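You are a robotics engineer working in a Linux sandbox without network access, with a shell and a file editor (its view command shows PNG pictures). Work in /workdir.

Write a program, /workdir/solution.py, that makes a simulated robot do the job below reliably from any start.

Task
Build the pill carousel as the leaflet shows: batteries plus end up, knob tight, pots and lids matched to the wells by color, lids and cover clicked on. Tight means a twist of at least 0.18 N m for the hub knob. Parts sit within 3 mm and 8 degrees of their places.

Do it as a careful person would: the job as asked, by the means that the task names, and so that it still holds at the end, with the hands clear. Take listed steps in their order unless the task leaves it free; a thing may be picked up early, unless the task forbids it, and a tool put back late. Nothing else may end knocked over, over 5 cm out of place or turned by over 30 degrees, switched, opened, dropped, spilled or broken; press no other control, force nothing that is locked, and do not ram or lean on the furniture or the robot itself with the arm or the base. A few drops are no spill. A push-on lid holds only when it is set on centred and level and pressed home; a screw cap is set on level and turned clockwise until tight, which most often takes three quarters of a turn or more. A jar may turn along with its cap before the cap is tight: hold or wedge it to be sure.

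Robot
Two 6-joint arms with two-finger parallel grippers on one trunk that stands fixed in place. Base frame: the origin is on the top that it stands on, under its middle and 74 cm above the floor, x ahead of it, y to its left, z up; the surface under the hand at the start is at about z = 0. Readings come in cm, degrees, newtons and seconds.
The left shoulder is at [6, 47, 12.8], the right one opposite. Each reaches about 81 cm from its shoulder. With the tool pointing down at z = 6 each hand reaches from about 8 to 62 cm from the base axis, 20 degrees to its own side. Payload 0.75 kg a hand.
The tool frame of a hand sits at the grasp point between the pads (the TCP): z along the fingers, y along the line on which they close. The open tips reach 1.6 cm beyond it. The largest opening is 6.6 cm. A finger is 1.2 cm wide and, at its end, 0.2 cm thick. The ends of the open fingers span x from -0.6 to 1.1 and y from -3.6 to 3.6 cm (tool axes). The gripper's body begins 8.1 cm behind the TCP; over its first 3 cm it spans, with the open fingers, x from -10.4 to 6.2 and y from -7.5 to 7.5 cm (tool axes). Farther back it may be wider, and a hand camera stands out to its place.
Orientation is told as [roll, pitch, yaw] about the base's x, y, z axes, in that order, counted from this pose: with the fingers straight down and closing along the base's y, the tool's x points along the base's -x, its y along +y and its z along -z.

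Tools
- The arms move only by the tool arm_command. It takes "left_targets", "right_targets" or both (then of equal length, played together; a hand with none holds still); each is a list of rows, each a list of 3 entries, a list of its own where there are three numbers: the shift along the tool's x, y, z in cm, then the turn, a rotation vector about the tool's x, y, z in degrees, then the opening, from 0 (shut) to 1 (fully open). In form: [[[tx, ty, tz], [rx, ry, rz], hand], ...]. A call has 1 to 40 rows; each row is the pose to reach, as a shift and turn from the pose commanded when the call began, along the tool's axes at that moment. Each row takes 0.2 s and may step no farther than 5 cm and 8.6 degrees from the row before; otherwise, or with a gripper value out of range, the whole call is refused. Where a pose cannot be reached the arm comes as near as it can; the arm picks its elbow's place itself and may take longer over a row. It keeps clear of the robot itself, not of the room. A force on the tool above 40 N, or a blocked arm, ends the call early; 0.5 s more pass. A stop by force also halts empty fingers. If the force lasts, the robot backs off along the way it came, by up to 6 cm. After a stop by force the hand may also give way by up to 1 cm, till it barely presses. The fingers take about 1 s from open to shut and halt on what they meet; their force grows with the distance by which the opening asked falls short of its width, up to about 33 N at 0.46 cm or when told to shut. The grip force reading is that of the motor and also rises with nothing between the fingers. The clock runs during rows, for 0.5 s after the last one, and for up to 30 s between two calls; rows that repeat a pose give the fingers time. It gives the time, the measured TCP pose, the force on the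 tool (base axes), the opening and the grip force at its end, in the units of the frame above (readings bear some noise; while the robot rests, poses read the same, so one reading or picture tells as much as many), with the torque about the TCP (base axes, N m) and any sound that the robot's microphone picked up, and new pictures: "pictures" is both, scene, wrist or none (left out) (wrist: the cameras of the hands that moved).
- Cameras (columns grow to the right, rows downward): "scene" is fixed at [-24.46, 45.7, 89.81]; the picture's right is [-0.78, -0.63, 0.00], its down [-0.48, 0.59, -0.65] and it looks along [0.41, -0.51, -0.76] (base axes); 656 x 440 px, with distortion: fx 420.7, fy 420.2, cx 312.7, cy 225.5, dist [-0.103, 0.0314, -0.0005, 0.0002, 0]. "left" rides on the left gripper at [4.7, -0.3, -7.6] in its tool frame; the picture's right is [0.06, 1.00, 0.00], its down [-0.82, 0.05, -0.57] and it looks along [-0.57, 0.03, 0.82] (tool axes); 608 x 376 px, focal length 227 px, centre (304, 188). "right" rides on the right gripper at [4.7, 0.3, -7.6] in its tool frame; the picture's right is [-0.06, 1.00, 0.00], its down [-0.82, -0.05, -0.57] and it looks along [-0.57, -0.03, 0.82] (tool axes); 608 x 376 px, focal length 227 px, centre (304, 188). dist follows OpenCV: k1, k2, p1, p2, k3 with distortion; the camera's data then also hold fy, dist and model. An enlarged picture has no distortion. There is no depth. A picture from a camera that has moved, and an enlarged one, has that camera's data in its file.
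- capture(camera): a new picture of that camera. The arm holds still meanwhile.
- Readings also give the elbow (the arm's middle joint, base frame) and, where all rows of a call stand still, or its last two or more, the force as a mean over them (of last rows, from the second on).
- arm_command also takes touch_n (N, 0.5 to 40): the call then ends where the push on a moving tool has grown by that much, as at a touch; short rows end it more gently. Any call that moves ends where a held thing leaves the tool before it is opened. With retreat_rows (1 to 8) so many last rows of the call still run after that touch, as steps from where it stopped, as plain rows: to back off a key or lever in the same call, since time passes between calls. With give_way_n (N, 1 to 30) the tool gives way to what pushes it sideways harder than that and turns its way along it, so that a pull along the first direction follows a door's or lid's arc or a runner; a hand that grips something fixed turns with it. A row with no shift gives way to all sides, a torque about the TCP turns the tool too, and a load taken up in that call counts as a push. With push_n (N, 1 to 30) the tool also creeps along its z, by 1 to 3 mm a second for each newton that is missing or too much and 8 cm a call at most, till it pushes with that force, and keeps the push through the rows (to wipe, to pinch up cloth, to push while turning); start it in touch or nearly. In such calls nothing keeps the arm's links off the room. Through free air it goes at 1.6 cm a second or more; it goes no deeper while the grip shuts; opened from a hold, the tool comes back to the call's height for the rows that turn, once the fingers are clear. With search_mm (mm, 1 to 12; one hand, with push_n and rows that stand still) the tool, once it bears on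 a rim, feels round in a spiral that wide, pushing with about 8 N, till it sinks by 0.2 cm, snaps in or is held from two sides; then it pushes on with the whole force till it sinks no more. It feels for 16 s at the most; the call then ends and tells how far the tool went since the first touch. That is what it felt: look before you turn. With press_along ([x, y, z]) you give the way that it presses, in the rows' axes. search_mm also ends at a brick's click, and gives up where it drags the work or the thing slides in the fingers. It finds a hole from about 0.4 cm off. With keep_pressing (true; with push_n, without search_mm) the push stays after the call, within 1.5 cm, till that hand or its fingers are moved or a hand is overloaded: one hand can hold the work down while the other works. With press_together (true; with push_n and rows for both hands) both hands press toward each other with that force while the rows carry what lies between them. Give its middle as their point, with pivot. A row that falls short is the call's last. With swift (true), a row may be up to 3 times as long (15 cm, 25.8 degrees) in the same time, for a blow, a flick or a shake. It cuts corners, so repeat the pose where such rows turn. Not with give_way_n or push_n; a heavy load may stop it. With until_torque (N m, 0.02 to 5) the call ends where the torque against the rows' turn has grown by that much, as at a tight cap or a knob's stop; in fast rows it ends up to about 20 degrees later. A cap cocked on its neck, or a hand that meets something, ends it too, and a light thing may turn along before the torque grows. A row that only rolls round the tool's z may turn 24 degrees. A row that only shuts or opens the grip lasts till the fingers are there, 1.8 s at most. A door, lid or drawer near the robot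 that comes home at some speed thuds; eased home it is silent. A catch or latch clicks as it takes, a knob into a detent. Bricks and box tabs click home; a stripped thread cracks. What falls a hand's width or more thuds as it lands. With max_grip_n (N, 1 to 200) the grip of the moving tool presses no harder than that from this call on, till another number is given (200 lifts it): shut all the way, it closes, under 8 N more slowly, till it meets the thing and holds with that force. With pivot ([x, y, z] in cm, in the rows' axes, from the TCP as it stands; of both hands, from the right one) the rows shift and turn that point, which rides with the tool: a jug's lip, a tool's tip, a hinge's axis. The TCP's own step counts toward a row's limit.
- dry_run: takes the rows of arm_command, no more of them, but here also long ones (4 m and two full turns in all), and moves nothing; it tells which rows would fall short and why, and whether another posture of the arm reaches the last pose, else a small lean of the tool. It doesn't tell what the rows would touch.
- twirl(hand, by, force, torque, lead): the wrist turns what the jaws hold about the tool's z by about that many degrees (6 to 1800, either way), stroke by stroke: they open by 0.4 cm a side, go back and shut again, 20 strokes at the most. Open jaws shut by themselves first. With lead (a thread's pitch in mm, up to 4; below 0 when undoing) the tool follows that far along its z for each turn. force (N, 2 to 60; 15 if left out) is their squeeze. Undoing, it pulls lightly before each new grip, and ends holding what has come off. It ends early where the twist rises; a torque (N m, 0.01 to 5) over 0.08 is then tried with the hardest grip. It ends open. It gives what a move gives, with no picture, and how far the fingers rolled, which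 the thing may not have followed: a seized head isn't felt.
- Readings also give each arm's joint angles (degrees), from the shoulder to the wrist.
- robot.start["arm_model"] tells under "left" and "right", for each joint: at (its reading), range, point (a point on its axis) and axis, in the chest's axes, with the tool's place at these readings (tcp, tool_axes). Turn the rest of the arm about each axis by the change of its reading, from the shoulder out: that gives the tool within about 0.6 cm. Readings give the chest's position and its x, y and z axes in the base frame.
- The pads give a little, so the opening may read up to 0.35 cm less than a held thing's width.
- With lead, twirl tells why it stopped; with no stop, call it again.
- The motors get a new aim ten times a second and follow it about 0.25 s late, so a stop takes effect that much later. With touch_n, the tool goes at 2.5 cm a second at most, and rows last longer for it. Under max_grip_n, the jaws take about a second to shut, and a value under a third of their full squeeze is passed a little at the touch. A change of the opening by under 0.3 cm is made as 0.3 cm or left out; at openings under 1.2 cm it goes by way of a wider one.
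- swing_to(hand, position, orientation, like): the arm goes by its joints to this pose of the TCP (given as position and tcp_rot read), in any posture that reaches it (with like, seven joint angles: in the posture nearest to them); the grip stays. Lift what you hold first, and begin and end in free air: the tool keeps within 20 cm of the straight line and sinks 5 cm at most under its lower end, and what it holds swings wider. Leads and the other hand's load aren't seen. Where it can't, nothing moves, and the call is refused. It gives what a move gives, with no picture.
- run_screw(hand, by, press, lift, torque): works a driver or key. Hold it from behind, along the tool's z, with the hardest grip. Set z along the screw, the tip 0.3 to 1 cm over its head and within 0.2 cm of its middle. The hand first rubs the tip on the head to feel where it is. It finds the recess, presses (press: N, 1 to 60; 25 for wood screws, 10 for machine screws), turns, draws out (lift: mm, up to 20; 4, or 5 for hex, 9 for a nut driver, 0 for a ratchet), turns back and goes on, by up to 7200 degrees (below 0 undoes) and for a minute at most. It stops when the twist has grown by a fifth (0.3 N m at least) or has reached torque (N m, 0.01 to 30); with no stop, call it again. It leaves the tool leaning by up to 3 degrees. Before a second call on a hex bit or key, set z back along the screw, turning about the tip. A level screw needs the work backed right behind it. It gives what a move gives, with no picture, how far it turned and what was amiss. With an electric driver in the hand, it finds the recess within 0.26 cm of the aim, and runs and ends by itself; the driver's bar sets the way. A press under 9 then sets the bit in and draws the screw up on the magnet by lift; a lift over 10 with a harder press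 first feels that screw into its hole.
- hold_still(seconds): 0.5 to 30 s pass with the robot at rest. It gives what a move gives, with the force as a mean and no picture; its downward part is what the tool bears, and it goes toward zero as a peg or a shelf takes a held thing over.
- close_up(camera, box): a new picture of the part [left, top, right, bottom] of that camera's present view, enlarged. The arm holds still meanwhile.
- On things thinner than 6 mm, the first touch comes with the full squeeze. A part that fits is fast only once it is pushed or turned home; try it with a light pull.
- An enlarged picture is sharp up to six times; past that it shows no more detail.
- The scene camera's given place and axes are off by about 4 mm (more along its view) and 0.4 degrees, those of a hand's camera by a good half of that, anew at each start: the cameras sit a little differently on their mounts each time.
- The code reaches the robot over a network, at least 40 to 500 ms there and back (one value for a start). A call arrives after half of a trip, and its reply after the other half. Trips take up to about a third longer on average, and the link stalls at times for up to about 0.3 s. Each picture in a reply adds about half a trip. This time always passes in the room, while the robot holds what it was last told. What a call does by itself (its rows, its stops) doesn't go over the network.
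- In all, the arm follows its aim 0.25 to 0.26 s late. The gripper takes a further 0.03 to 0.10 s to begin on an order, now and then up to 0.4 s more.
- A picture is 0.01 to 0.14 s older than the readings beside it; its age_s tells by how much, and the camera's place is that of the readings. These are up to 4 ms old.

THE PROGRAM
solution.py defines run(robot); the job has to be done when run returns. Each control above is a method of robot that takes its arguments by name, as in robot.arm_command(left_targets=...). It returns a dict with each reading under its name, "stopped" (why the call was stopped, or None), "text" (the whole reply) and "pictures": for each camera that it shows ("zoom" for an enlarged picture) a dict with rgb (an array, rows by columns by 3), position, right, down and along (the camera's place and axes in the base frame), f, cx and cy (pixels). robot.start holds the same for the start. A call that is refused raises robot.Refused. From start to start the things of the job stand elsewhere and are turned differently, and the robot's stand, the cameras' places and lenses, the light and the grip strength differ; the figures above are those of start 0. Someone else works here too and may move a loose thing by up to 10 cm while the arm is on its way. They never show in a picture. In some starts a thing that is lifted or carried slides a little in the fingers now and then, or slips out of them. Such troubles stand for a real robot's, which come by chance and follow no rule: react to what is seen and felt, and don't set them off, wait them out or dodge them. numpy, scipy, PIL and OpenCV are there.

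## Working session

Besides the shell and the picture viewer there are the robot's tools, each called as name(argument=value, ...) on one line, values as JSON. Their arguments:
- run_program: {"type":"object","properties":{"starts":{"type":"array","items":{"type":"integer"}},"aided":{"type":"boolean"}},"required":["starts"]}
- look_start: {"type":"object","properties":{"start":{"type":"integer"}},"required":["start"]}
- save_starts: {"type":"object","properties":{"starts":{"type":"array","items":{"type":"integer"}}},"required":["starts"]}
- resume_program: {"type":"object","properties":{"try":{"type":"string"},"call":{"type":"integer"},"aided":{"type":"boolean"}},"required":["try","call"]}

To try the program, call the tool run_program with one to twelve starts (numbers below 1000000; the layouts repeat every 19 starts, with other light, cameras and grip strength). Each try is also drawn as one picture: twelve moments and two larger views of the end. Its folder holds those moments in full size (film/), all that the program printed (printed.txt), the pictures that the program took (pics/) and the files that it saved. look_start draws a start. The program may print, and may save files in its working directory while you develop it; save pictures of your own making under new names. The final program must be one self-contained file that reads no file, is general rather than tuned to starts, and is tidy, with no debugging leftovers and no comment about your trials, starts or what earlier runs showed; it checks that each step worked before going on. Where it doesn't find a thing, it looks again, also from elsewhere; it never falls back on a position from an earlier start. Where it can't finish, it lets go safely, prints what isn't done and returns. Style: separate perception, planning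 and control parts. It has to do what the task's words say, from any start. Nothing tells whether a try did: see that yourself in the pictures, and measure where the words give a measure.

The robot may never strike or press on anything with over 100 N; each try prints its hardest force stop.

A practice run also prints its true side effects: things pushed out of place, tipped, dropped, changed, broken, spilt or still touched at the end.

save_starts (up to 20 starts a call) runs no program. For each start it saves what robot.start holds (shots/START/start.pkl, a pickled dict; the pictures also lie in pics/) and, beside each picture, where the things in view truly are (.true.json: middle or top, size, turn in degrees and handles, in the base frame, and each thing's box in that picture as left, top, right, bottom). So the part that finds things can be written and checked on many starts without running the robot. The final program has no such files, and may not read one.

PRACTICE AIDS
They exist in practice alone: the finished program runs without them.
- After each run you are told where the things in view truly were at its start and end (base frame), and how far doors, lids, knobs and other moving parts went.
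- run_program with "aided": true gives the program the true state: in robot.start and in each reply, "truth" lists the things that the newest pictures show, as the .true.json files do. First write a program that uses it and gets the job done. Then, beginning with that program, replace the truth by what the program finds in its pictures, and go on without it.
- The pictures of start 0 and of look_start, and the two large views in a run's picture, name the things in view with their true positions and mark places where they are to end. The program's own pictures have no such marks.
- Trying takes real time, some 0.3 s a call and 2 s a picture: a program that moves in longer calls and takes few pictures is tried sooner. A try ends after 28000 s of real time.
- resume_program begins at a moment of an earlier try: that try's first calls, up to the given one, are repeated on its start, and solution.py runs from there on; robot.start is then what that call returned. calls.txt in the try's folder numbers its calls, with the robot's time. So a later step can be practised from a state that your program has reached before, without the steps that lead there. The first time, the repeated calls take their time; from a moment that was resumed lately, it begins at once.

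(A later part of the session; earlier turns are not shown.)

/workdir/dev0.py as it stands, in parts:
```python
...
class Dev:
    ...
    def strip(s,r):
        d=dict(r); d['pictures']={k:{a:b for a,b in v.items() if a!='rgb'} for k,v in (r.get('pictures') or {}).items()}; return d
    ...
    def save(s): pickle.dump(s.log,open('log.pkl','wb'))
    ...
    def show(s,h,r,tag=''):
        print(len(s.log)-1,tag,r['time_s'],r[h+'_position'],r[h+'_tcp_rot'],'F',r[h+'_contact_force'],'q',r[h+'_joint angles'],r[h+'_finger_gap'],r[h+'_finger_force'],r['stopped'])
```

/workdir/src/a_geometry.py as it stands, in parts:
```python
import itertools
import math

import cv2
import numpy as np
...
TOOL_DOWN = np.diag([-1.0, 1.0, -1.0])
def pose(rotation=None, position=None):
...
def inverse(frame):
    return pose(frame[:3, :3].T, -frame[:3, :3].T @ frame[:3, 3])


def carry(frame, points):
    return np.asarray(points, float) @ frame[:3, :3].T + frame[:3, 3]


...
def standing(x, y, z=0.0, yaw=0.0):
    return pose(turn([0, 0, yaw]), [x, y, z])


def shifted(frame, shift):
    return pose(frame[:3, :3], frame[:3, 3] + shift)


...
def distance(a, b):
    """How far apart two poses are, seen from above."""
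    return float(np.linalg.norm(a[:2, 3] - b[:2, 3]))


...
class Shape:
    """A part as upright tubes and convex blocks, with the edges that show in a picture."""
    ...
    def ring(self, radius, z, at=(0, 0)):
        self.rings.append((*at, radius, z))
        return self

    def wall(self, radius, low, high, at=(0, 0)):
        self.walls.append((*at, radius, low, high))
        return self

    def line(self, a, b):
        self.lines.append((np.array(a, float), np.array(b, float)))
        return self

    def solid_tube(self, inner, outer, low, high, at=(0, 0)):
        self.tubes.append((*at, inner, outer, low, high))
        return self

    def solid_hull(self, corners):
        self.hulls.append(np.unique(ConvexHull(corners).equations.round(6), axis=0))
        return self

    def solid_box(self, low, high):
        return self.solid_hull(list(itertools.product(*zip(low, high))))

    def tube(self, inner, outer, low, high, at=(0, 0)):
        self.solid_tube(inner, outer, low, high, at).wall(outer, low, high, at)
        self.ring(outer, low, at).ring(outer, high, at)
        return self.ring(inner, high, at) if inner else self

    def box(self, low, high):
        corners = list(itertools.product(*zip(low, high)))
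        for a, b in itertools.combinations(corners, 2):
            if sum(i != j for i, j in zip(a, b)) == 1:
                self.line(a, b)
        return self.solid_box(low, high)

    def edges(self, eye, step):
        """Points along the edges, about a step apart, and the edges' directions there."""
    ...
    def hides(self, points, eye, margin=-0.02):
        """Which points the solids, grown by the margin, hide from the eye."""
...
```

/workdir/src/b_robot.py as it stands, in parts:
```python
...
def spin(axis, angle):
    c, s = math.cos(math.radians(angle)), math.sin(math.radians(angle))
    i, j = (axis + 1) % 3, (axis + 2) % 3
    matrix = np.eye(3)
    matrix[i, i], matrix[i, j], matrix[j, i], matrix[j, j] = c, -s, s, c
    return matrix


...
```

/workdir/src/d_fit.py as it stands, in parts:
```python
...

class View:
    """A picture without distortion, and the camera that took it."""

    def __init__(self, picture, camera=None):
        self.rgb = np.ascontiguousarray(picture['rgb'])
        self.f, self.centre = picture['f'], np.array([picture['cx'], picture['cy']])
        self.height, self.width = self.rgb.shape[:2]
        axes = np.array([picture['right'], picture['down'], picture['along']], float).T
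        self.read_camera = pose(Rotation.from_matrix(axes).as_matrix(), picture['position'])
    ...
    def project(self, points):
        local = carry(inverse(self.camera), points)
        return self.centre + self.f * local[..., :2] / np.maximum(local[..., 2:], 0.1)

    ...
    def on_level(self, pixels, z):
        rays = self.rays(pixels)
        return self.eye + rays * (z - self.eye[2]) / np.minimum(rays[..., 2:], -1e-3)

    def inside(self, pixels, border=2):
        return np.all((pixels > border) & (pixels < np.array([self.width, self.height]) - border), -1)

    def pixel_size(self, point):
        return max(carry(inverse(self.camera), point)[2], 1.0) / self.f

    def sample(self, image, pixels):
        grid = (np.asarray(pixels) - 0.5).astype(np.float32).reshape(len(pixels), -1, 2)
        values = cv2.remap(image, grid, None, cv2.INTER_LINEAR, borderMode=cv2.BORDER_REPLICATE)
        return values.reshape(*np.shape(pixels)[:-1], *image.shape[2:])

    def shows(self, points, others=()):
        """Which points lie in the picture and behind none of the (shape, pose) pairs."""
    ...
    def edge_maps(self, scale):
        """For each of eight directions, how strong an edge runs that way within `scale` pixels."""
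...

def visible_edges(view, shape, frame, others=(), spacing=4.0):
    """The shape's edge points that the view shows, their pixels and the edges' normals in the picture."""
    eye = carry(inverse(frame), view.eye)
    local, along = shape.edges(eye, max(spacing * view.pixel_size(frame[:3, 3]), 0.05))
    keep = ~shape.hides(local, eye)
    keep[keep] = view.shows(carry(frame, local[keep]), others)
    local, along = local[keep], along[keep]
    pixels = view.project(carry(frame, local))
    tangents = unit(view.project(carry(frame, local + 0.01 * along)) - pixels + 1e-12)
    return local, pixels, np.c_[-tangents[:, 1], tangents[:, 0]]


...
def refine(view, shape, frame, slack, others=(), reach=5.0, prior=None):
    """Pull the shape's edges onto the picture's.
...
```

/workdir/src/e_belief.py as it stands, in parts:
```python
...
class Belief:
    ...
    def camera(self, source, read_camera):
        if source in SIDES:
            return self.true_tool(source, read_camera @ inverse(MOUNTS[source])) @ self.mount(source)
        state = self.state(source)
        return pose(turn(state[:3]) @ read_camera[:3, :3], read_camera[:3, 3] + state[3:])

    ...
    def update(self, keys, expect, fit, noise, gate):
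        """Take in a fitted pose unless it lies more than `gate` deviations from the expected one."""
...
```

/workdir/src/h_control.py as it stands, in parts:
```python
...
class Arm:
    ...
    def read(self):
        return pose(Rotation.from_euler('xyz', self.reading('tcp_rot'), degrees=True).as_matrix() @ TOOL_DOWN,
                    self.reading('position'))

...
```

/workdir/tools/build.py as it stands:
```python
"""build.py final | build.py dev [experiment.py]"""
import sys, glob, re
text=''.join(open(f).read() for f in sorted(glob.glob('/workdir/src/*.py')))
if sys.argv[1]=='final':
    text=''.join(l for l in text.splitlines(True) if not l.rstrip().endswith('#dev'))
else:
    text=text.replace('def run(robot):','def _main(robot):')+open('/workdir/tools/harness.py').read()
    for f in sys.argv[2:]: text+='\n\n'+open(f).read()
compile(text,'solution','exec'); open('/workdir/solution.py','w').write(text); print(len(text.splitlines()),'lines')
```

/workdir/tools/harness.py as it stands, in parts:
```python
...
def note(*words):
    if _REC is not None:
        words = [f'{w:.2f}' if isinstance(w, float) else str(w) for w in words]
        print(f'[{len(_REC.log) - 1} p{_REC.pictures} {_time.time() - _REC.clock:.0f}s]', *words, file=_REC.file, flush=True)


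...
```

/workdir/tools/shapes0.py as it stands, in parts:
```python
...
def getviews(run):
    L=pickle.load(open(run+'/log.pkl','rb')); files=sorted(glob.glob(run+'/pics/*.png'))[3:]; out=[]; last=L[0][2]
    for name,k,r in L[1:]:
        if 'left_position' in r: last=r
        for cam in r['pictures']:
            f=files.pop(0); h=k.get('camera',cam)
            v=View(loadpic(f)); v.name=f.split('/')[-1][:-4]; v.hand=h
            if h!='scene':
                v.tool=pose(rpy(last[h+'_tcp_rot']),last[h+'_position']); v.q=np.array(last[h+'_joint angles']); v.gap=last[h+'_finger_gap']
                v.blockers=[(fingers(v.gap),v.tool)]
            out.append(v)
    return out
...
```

View /workdir/view/b.png

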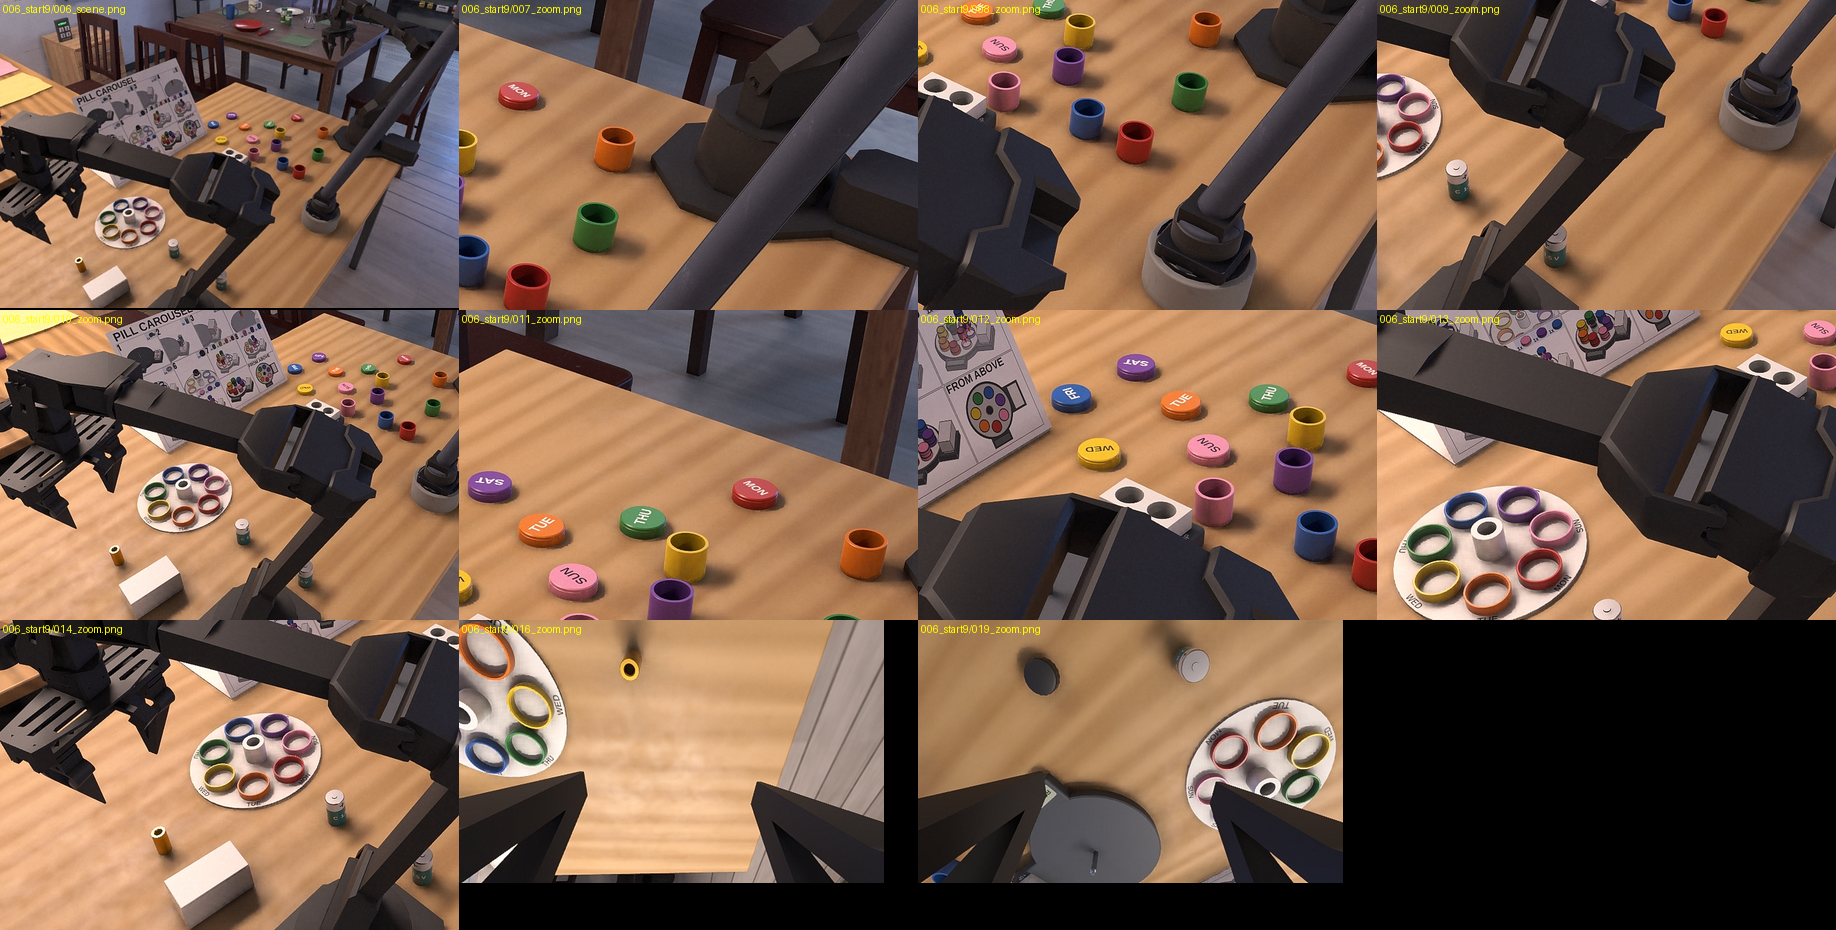

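```bash
cd /workdir
cat > src/c_parts.py <<'EOF'


# ======================================================================================
# The parts. Each has its origin in the middle of its underside; the base has it under the pin.
# ======================================================================================

COLOURS = ('red', 'orange', 'yellow', 'green', 'blue', 'purple', 'pink')
WELLS = {colour: 6.4 * spin(2, -90 - k * 360 / 7)[:2, 0] for k, colour in enumerate(COLOURS)}
CELL_HOLES = ((13.72, -1.9), (13.72, 1.9))
DECK, HOLDER_TOP, PIN_TOP, WELL_FLOOR, WELL_RIM = 2.2, 4.39, 7.0, 0.35, 1.6


def circle(radius, z, at=(0, 0), count=24):
    a = np.linspace(0, 2 * np.pi, count, endpoint=False)
    return np.c_[at[0] + radius * np.cos(a), at[1] + radius * np.sin(a), np.full(count, z)]


def base_shape():
    shape = Shape().solid_tube(0, 10.29, 0, DECK).ring(10.3, 1.79).ring(10.3, DECK).ring(10.3, 0)
    shape.solid_box([8, -5, 0], [16.7, 5, DECK]).solid_box([-4.4, -13.5, 0], [4.4, -8, DECK])
    shape.box([11.73, -4, DECK], [15.72, 4, HOLDER_TOP])
    shape.solid_tube(0, 0.39, DECK, PIN_TOP).wall(0.39, DECK, 6.0).ring(0.39, DECK)
    for hole in CELL_HOLES:
        shape.ring(1.367, HOLDER_TOP, hole)
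    for y in (-12.9, -10.92):
        shape.line([-3.6, y, DECK], [0.2, y, DECK])
    for x in (-3.92, 0.5):
        shape.line([x, -12.6, DECK], [x, -11.2, DECK])
    return shape


def wheel_shape():
    shape = Shape().solid_tube(0.95, 9.8, 0, WELL_FLOOR).ring(9.8, WELL_FLOOR).tube(0.95, 1.58, WELL_FLOOR, 3.6)
    for well in WELLS.values():
        shape.tube(2.03, 2.25, WELL_FLOOR, WELL_RIM, well).ring(2.03, WELL_FLOOR, well)
    return shape


def capped(radius, shoulder_z, top_radius, height):
    """A drum whose flat top is a little narrower than its wall."""
    shape = Shape().solid_tube(0, radius, 0, shoulder_z).solid_tube(0, top_radius, 0, height)
    return shape.wall(radius, 0, shoulder_z).ring(radius, 0).ring(top_radius, height)


def leaflet_shape():
    """The folded card, with the origin in the middle of its front foot and x across the fold."""
    side = [(0, 0), (9.0, 27.0), (19.0, 0)]
    shape = Shape().solid_hull([(x, y, z) for x, z in side for y in (-20.75, 20.75)])
    for y in (-20.75, 20.75):
        shape.line([0, y, 0], [9.0, y, 27.0])
    return shape.line([0, -20.75, 0], [0, 20.75, 0]).line([9.0, -20.75, 27.0], [9.0, 20.75, 27.0])


@dataclass(eq=False)
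class Kind:
    name: str
    shape: Shape
    radius: float
    height: float
    skin: np.ndarray
    period: float = 0.0
    width: float = 0.0
    bite: float = 0.0
    tilt_doubt: float = 0.8
    size_doubt: float = 0.008


BASE = Kind('base', base_shape(), 10.3, PIN_TOP, circle(7, DECK), period=360, tilt_doubt=0.3, size_doubt=0.003)
WHEEL = Kind('wheel', wheel_shape(), 9.8, 3.6, circle(3.2, WELL_FLOOR), period=360 / 7, width=3.16, bite=1.8,
             tilt_doubt=0.3, size_doubt=0.002)
COVER = Kind('cover', Shape().box([-2.355, -4.36, 0], [2.355, 4.36, 4.47]), 5.0, 4.47, circle(1.8, 4.47), period=180,
             width=4.71, bite=2.0)
BATTERY = Kind('battery', capped(1.3, 4.75, 1.21, 4.83).ring(1.3, 3.27).ring(0.37, 5.0), 1.3, 5.0, circle(0.8, 4.83),
               width=2.6, bite=2.0)
BUSHING = Kind('bushing', Shape().tube(0.54, 0.9, 0, 3.8), 0.9, 3.8, np.r_[circle(0.72, 3.8), circle(0.9, 2.5)],
               width=1.8, bite=1.8)
KNOB = Kind('knob', capped(1.71, 1.45, 1.61, 1.7), 1.72, 1.9, circle(1.2, 1.8), width=3.42, bite=1.5)
POT = Kind('pot', Shape().solid_tube(1.58, 1.87, 0, 3.38).solid_tube(0, 1.8, 0, 0.3).wall(1.87, 0.5, 3.38).ring(1.87, 3.38)
           .ring(1.58, 3.38).ring(1.82, 0), 1.9, 3.38, np.r_[circle(1.73, 3.38), circle(1.87, 2.5), circle(1.58, 2.7)],
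           width=3.75, bite=1.6)
LID = Kind('lid', capped(2.21, 0.95, 2.08, 1.2), 2.25, 1.2, np.r_[circle(1.85, 1.2), circle(2.21, 0.5)], width=4.42, bite=0.95)
LEAFLET = Kind('leaflet', leaflet_shape(), 20.0, 27.0, np.array([[4.5, 0, 13.5]]), period=360)


@dataclass(eq=False)
class Part:
    """`state` is one of lost, loose, held and fitted; `attitude` is the pose apart from x, y and yaw."""
    kind: Kind
    colour: str = ''
    state: str = 'lost'
    attitude: np.ndarray = None

    def __str__(self):
        return f'{self.colour} {self.kind.name}'.strip()
EOF
python - <<'EOF'
p='/workdir/src/a_geometry.py'; s=open(p).read()
s=s.replace("import math\n","import math\nfrom dataclasses import dataclass\n")
open(p,'w').write(s)
p='/workdir/src/b_robot.py'; s=open(p).read()
s+='''

def fingers_shape(gap):
    """The two fingers and their slides, a little generous, in the tool's axes."""
    wedge = np.array([[0.9, 0, 1.95], [-0.2, 0, 1.95], [0.9, 0.3, 1.95], [-0.2, 0.3, 1.95], [1.9, 0.3, -3], [1.9, 2.6, -3],
                      [-3.7, 0.7, -5.1], [-3.7, 2.6, -5.1], [0, 0.7, -6], [1.9, 2.6, -6]])
    slide = np.array([[x, y, z] for x, z in [(1.8, -2.9), (2.9, -3.6), (3.4, -5), (3, -6.2), (-3.7, -6.2), (-3.7, -5.1)]
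                      for y in (0.7, 4.4)])
    shape = Shape()
    for side, corners in itertools.product((-1, 1), (wedge, slide)):
        shape.solid_hull((corners + [0, gap / 2, 0]) * [1, side, 1])
    return shape
'''
open(p,'w').write(s)
p='/workdir/src/d_fit.py'; s=open(p).read()
s+='''

def comb(view, shape, attitude, yaws, scale, keep, tile=8.0):
    """The best matches of a resting shape anywhere on the table, as (score, pose) pairs."""
    maps, found = view.edge_maps(scale), []
    for x, y in itertools.product(np.arange(tile / 2, TABLE_DEPTH, tile), np.arange(tile / 2 - TABLE_SIDE, TABLE_SIDE, tile)):
        middle = np.array([x, y, attitude[2, 3]])
        if not view.inside(view.project(middle), -0.7 * tile / view.pixel_size(middle)) or np.linalg.norm(middle - view.eye) > FARTHEST:
            continue
        steps = np.arange(-tile / 2, tile / 2, scale * view.pixel_size(middle))
        shifts = np.c_[np.stack(np.meshgrid(steps, steps), -1).reshape(-1, 2), np.zeros(len(steps) ** 2)]
        for yaw in yaws:
            frame = standing(x, y, 0, yaw) @ attitude
            eye = carry(inverse(frame), view.eye)
            local, along = shape.edges(eye, 2.5 * scale * view.pixel_size(middle))
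            chosen = np.flatnonzero(~shape.hides(local, eye))
            chosen = chosen[::1 + len(chosen) // 120]
            points = carry(frame, local[chosen])
            tangents = view.project(points + 0.01 * along[chosen] @ frame[:3, :3].T) - view.project(points)
            bins = np.round(np.arctan2(tangents[:, 0], -tangents[:, 1]) * 8 / np.pi).astype(int) % 8
            seen = (shifts @ view.camera[:3, :3]).astype(np.float32)[:, None] + carry(inverse(view.camera), points).astype(np.float32)
            columns, rows = (np.clip((view.centre[k] + view.f * seen[..., k] / np.maximum(seen[..., 2], 0.1)) / scale + 1,
                                     0, maps.shape[2 - k] - 1).astype(int) for k in (0, 1))
            scores = maps[bins, rows, columns].mean(1).reshape(len(steps), len(steps))
            peaks = np.flatnonzero(scores >= cv2.dilate(scores, np.ones((7, 7))))
            found += [(scores.flat[k], shifted(frame, shifts[k])) for k in peaks[np.argsort(-scores.flat[peaks])[:3]]]
    best = []
    for score, frame in sorted(found, key=lambda match: -match[0]):
        if len(best) < keep and all(distance(frame, other) > 1.5 for _, other in best):
            best.append((score, frame))
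    return best


def tint(view, points, others=()):
    """Hue, saturation and brightness of the more colourful half of these points, or None if too few show."""
    points = points[view.shows(points, others)]
    if len(points) < 4:
        return None
    rgb = view.sample(view.rgb, view.project(points)).astype(np.float32) / 255
    saturation = np.ptp(rgb, axis=1) / (rgb.max(1) + 0.1)
    middle = np.median(rgb[saturation >= np.median(saturation)], axis=0)
    return cv2.cvtColor(middle[None, None], cv2.COLOR_RGB2HSV)[0, 0]


def skin_tint(view, kind, frame, others=()):
    skin = kind.skin[~kind.shape.hides(kind.skin, carry(inverse(frame), view.eye))]
    return tint(view, carry(frame, skin), others)
'''
s=s.replace('''class View:''','''TABLE_DEPTH, TABLE_SIDE, FARTHEST = 72.0, 72.0, 62.0


class View:''')
open(p,'w').write(s)
EOF
cat > tools/dev.py <<'EOF'
import sys, json, glob, pickle, os, time
import numpy as np, cv2
from PIL import Image
np.set_printoptions(precision=2,suppress=True,linewidth=170)
def loadpic(path):
    path=path.replace('.png','').replace('.json','')
    j=json.load(open(path+'.json')); j['rgb']=np.array(Image.open(path+'.png').convert('RGB')); return j
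import types
_m=types.ModuleType('src'); sys.modules['src']=_m; G=_m.__dict__
G['note']=lambda *a:None
def use(ns,letters='abcdefghij'):
    for f in sorted(glob.glob('/workdir/src/*.py')):
        if os.path.basename(f)[0] in letters: exec(compile(open(f).read(),f,'exec'),G)
    ns.update({k:v for k,v in G.items() if not k.startswith('__')})
def draw(view,items,sc=2,others=(),r=12):
    im=cv2.resize(view.rgb,None,fx=sc,fy=sc,interpolation=cv2.INTER_CUBIC)
    cols=[(0,255,0),(255,0,255),(0,255,255),(255,255,0),(255,0,0)]
    for k,(shape,frame) in enumerate(items):
        _,px,_=G['visible_edges'](view,shape,frame,others)
        for u,v in px: cv2.circle(im,(int((u*sc-.5)*16),int((v*sc-.5)*16)),r,cols[k%5],-1,cv2.LINE_AA,4)
    return im
def label(im,t,y=14,x=3):
    im=np.ascontiguousarray(im); cv2.putText(im,t,(int(x),int(y)),0,.45,(0,0,0),3); cv2.putText(im,t,(int(x),int(y)),0,.45,(255,255,0),1); return im
def mont(ims,cols,out='/workdir/view/a.png'):
    h=max(i.shape[0] for i in ims); w=max(i.shape[1] for i in ims); rows=-(-len(ims)//cols)
    M=np.zeros((rows*h,cols*w,3),np.uint8)
    for k,i in enumerate(ims): M[k//cols*h:k//cols*h+i.shape[0],k%cols*w:k%cols*w+i.shape[1]]=i
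    Image.fromarray(M).save(out)
def getviews(run):
    """views of a run; v.call is the call number"""
    L=pickle.load(open(run+'/log.pkl','rb')); files=sorted(f for f in glob.glob(run+'/pics/*.png') if not os.path.basename(f).startswith('000')); out=[]; last=L[0][2]
    for n,(name,k,r) in enumerate(L[1:],1):
        if 'left_position' in r: last=r
        for cam in r.get('pictures',()):
            f=files.pop(0); h=k.get('camera',cam)
            v=G['View'](loadpic(f)); v.name=f.split('/')[-1][:-4]; v.source=h; v.call=n
            if h!='scene':
                v.gap=last[h+'_finger_gap']; v.blockers=[(G['fingers_shape'](v.gap),v.camera@G['inverse'](G['MOUNTS'][h]))]
            out.append(v)
    return out
EOF
mkdir -p tools/old; mv tools/t?.py tools/shapes0.py tools/fingers.py tools/*.pkl dev0.py tools/old/
cat > tools/d1.py <<'EOF'
from dev import *
use(globals(),'abcde')
rows=[]
for s in range(int(sys.argv[1]),int(sys.argv[2])):
    V=[v for v in getviews(f'/workdir/runs/006_start{s}') if v.source!='scene']; ims=[]
    for v in V:
        items=[]; txt=[]
        for kind,yaws,scale,keep in [(WHEEL,np.arange(0,51,8.6),4,1),(BASE,np.arange(0,360,10),5,1),(COVER,np.arange(0,180,12),3,2),(POT,[0],2,8),(LID,[0],2,8),(BATTERY,[0],2,3),(KNOB,[0],2,3),(BUSHING,[0],1,3)]:
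            t=time.time(); C=comb(v,kind.shape,np.eye(4),yaws,scale,keep,8 if kind.radius<6 else 12); t1=time.time()-t
            for sc,f in C:
                sl=(2,2,6,1,1,.6)
                fit=refine(v,kind.shape,f,sl,reach=2.5*scale); fit=refine(v,kind.shape,fit.pose,sl,reach=3,prior=f)
                c=skin_tint(v,kind,fit.pose)
                rows.append((s,v.name,kind.name,sc,fit.support,fit.count,fit.pose,c,t1))
                if fit.support>.45: items.append((kind.shape,fit.pose)); txt.append((f'{kind.name[:3]} {sc:.2f} {fit.support:.2f}',v.project(fit.pose[:3,3])))
        im=draw(v,items,1,r=8)
        for k,(t,p) in enumerate(txt): im=label(im,t,p[1]+{'pot':0,'lid':12,'kno':24}.get(t[:3],-12),p[0]-30)
        ims.append(im)
    mont(ims,3,f'/workdir/view/det{s}.png')
pickle.dump(rows,open(f'/workdir/view/det{sys.argv[1]}.pkl','wb'))
for k in set(r[2] for r in rows): print(k,np.mean([r[-1] for r in rows if r[2]==k]))
EOF
cd tools; export OMP_NUM_THREADS=1; time python d1.py 0 1
```

```text
bushing 2.3248948653539023
base 4.518785317738851
cover 2.9551034768422446
battery 0.43434977531433105
wheel 1.6926836172739665
pot 0.47419389088948566
lid 0.3125450611114502
knob 0.25454699993133545
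real	1m25.434s
user	1m24.383s
sys	0m0.722s
```

View /workdir/view/det0.png

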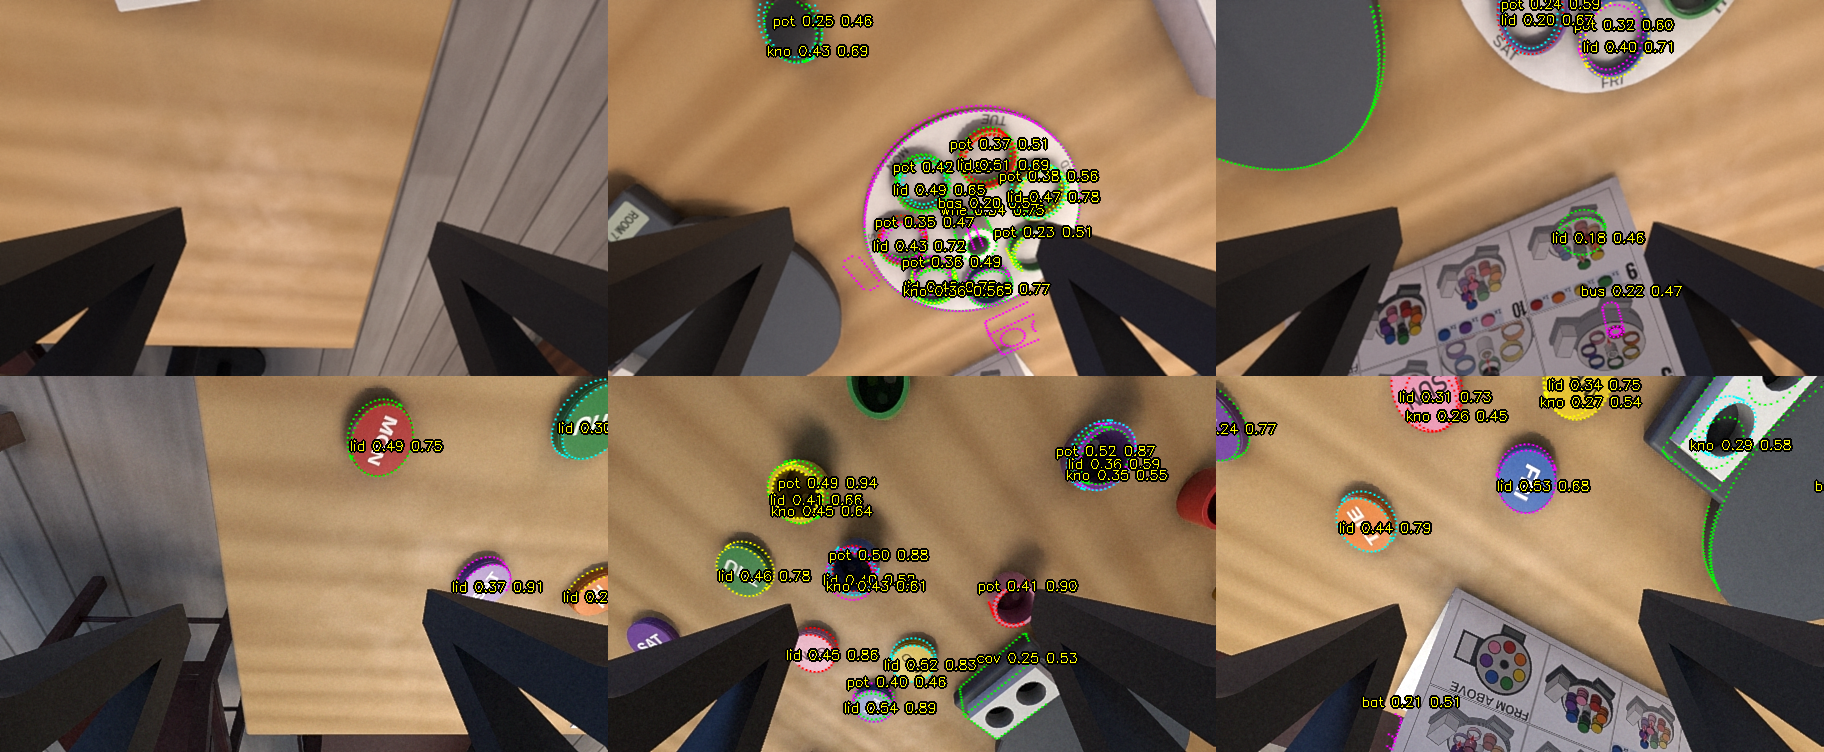

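```bash
cd /workdir/tools && cat > d2.py <<'EOF'
from dev import *
use(globals(),'abcde')
from scipy.optimize import least_squares
v=View(loadpic('/workdir/runs/002_start0/pics/001_zoom.png'))
px=np.array([[103,207],[427,23],[541,241],[279,443]],float)
def corners(p):
    x,y,yaw,w,d,h=p; return carry(standing(x,y,0,yaw),[[d,w,h],[d,-w,h],[0,-w,0],[0,w,0]])
r=least_squares(lambda p:(v.project(corners(p))-px).ravel(),[50,0,0,20,9,27]); print(r.x,r.fun)
p=r.x; T=standing(p[0],p[1],0,p[2]); L=np.hypot(p[4],p[5]); print('len',L,'back foot',carry(inverse(T),v.on_level([180,361],0)))
ys=np.arange(23,-23,-.05); ss=np.arange(L+2,-2,-.05); Y,S=np.meshgrid(ys,ss)
P=carry(T,np.stack([S*p[4]/L,Y,S*p[5]/L],-1)); im=v.sample(v.rgb,v.project(P)).copy()
for y in range(-20,21,5): im=label(im,str(y),20,(23-y)*20); im[:12,int((23-y)*20)]=255
for s in range(0,30,5): im=label(im,str(s),(L+2-s)*20); im[int((L+2-s)*20),:14]=255
ims=[im]
v=View(loadpic('/workdir/runs/006_start9/pics/008_zoom.png'))
S=Shape().tube(0,4.7,0,3.5,(-1,0)).ring(3.3,8,(-1,0)).ring(1.6,12,(-1,0)).ring(1.6,20,(-1,0)).ring(1.6,30,(-1,0)); ims.append(draw(v,[(S,np.eye(4))],1.4))
v=View(loadpic('/workdir/runs/006_start9/pics/007_zoom.png'))
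S=Shape().ring(10,0,(6,-47)).ring(10,1,(6,-47)).ring(6,7,(6,-47)); ims.append(draw(v,[(S,np.eye(4))],1.4))
v=View(loadpic('/workdir/runs/006_start9/pics/014_zoom.png'))
import pickle; Lg=pickle.load(open('/workdir/runs/006_start9/log.pkl','rb')); r=Lg[4][2]; tool=pose(Rotation.from_euler('xyz',r['left_tcp_rot'],degrees=True).as_matrix()@TOOL_DOWN,r['left_position'])
ims.append(draw(v,[(Shape().box([-10.4,-7.5,-11.1],[6.2,7.5,-8.1]),tool)],1.4))
mont(ims,2)
EOF
python d2.py
```

```text
[49.44  1.39  0.25 21.03 15.04 26.07] [-0.04 -0.31  0.11  0.32 -0.15 -0.31  0.07  0.31]
len 30.096624969692176 back foot [18.99 20.92  0.  ]
```

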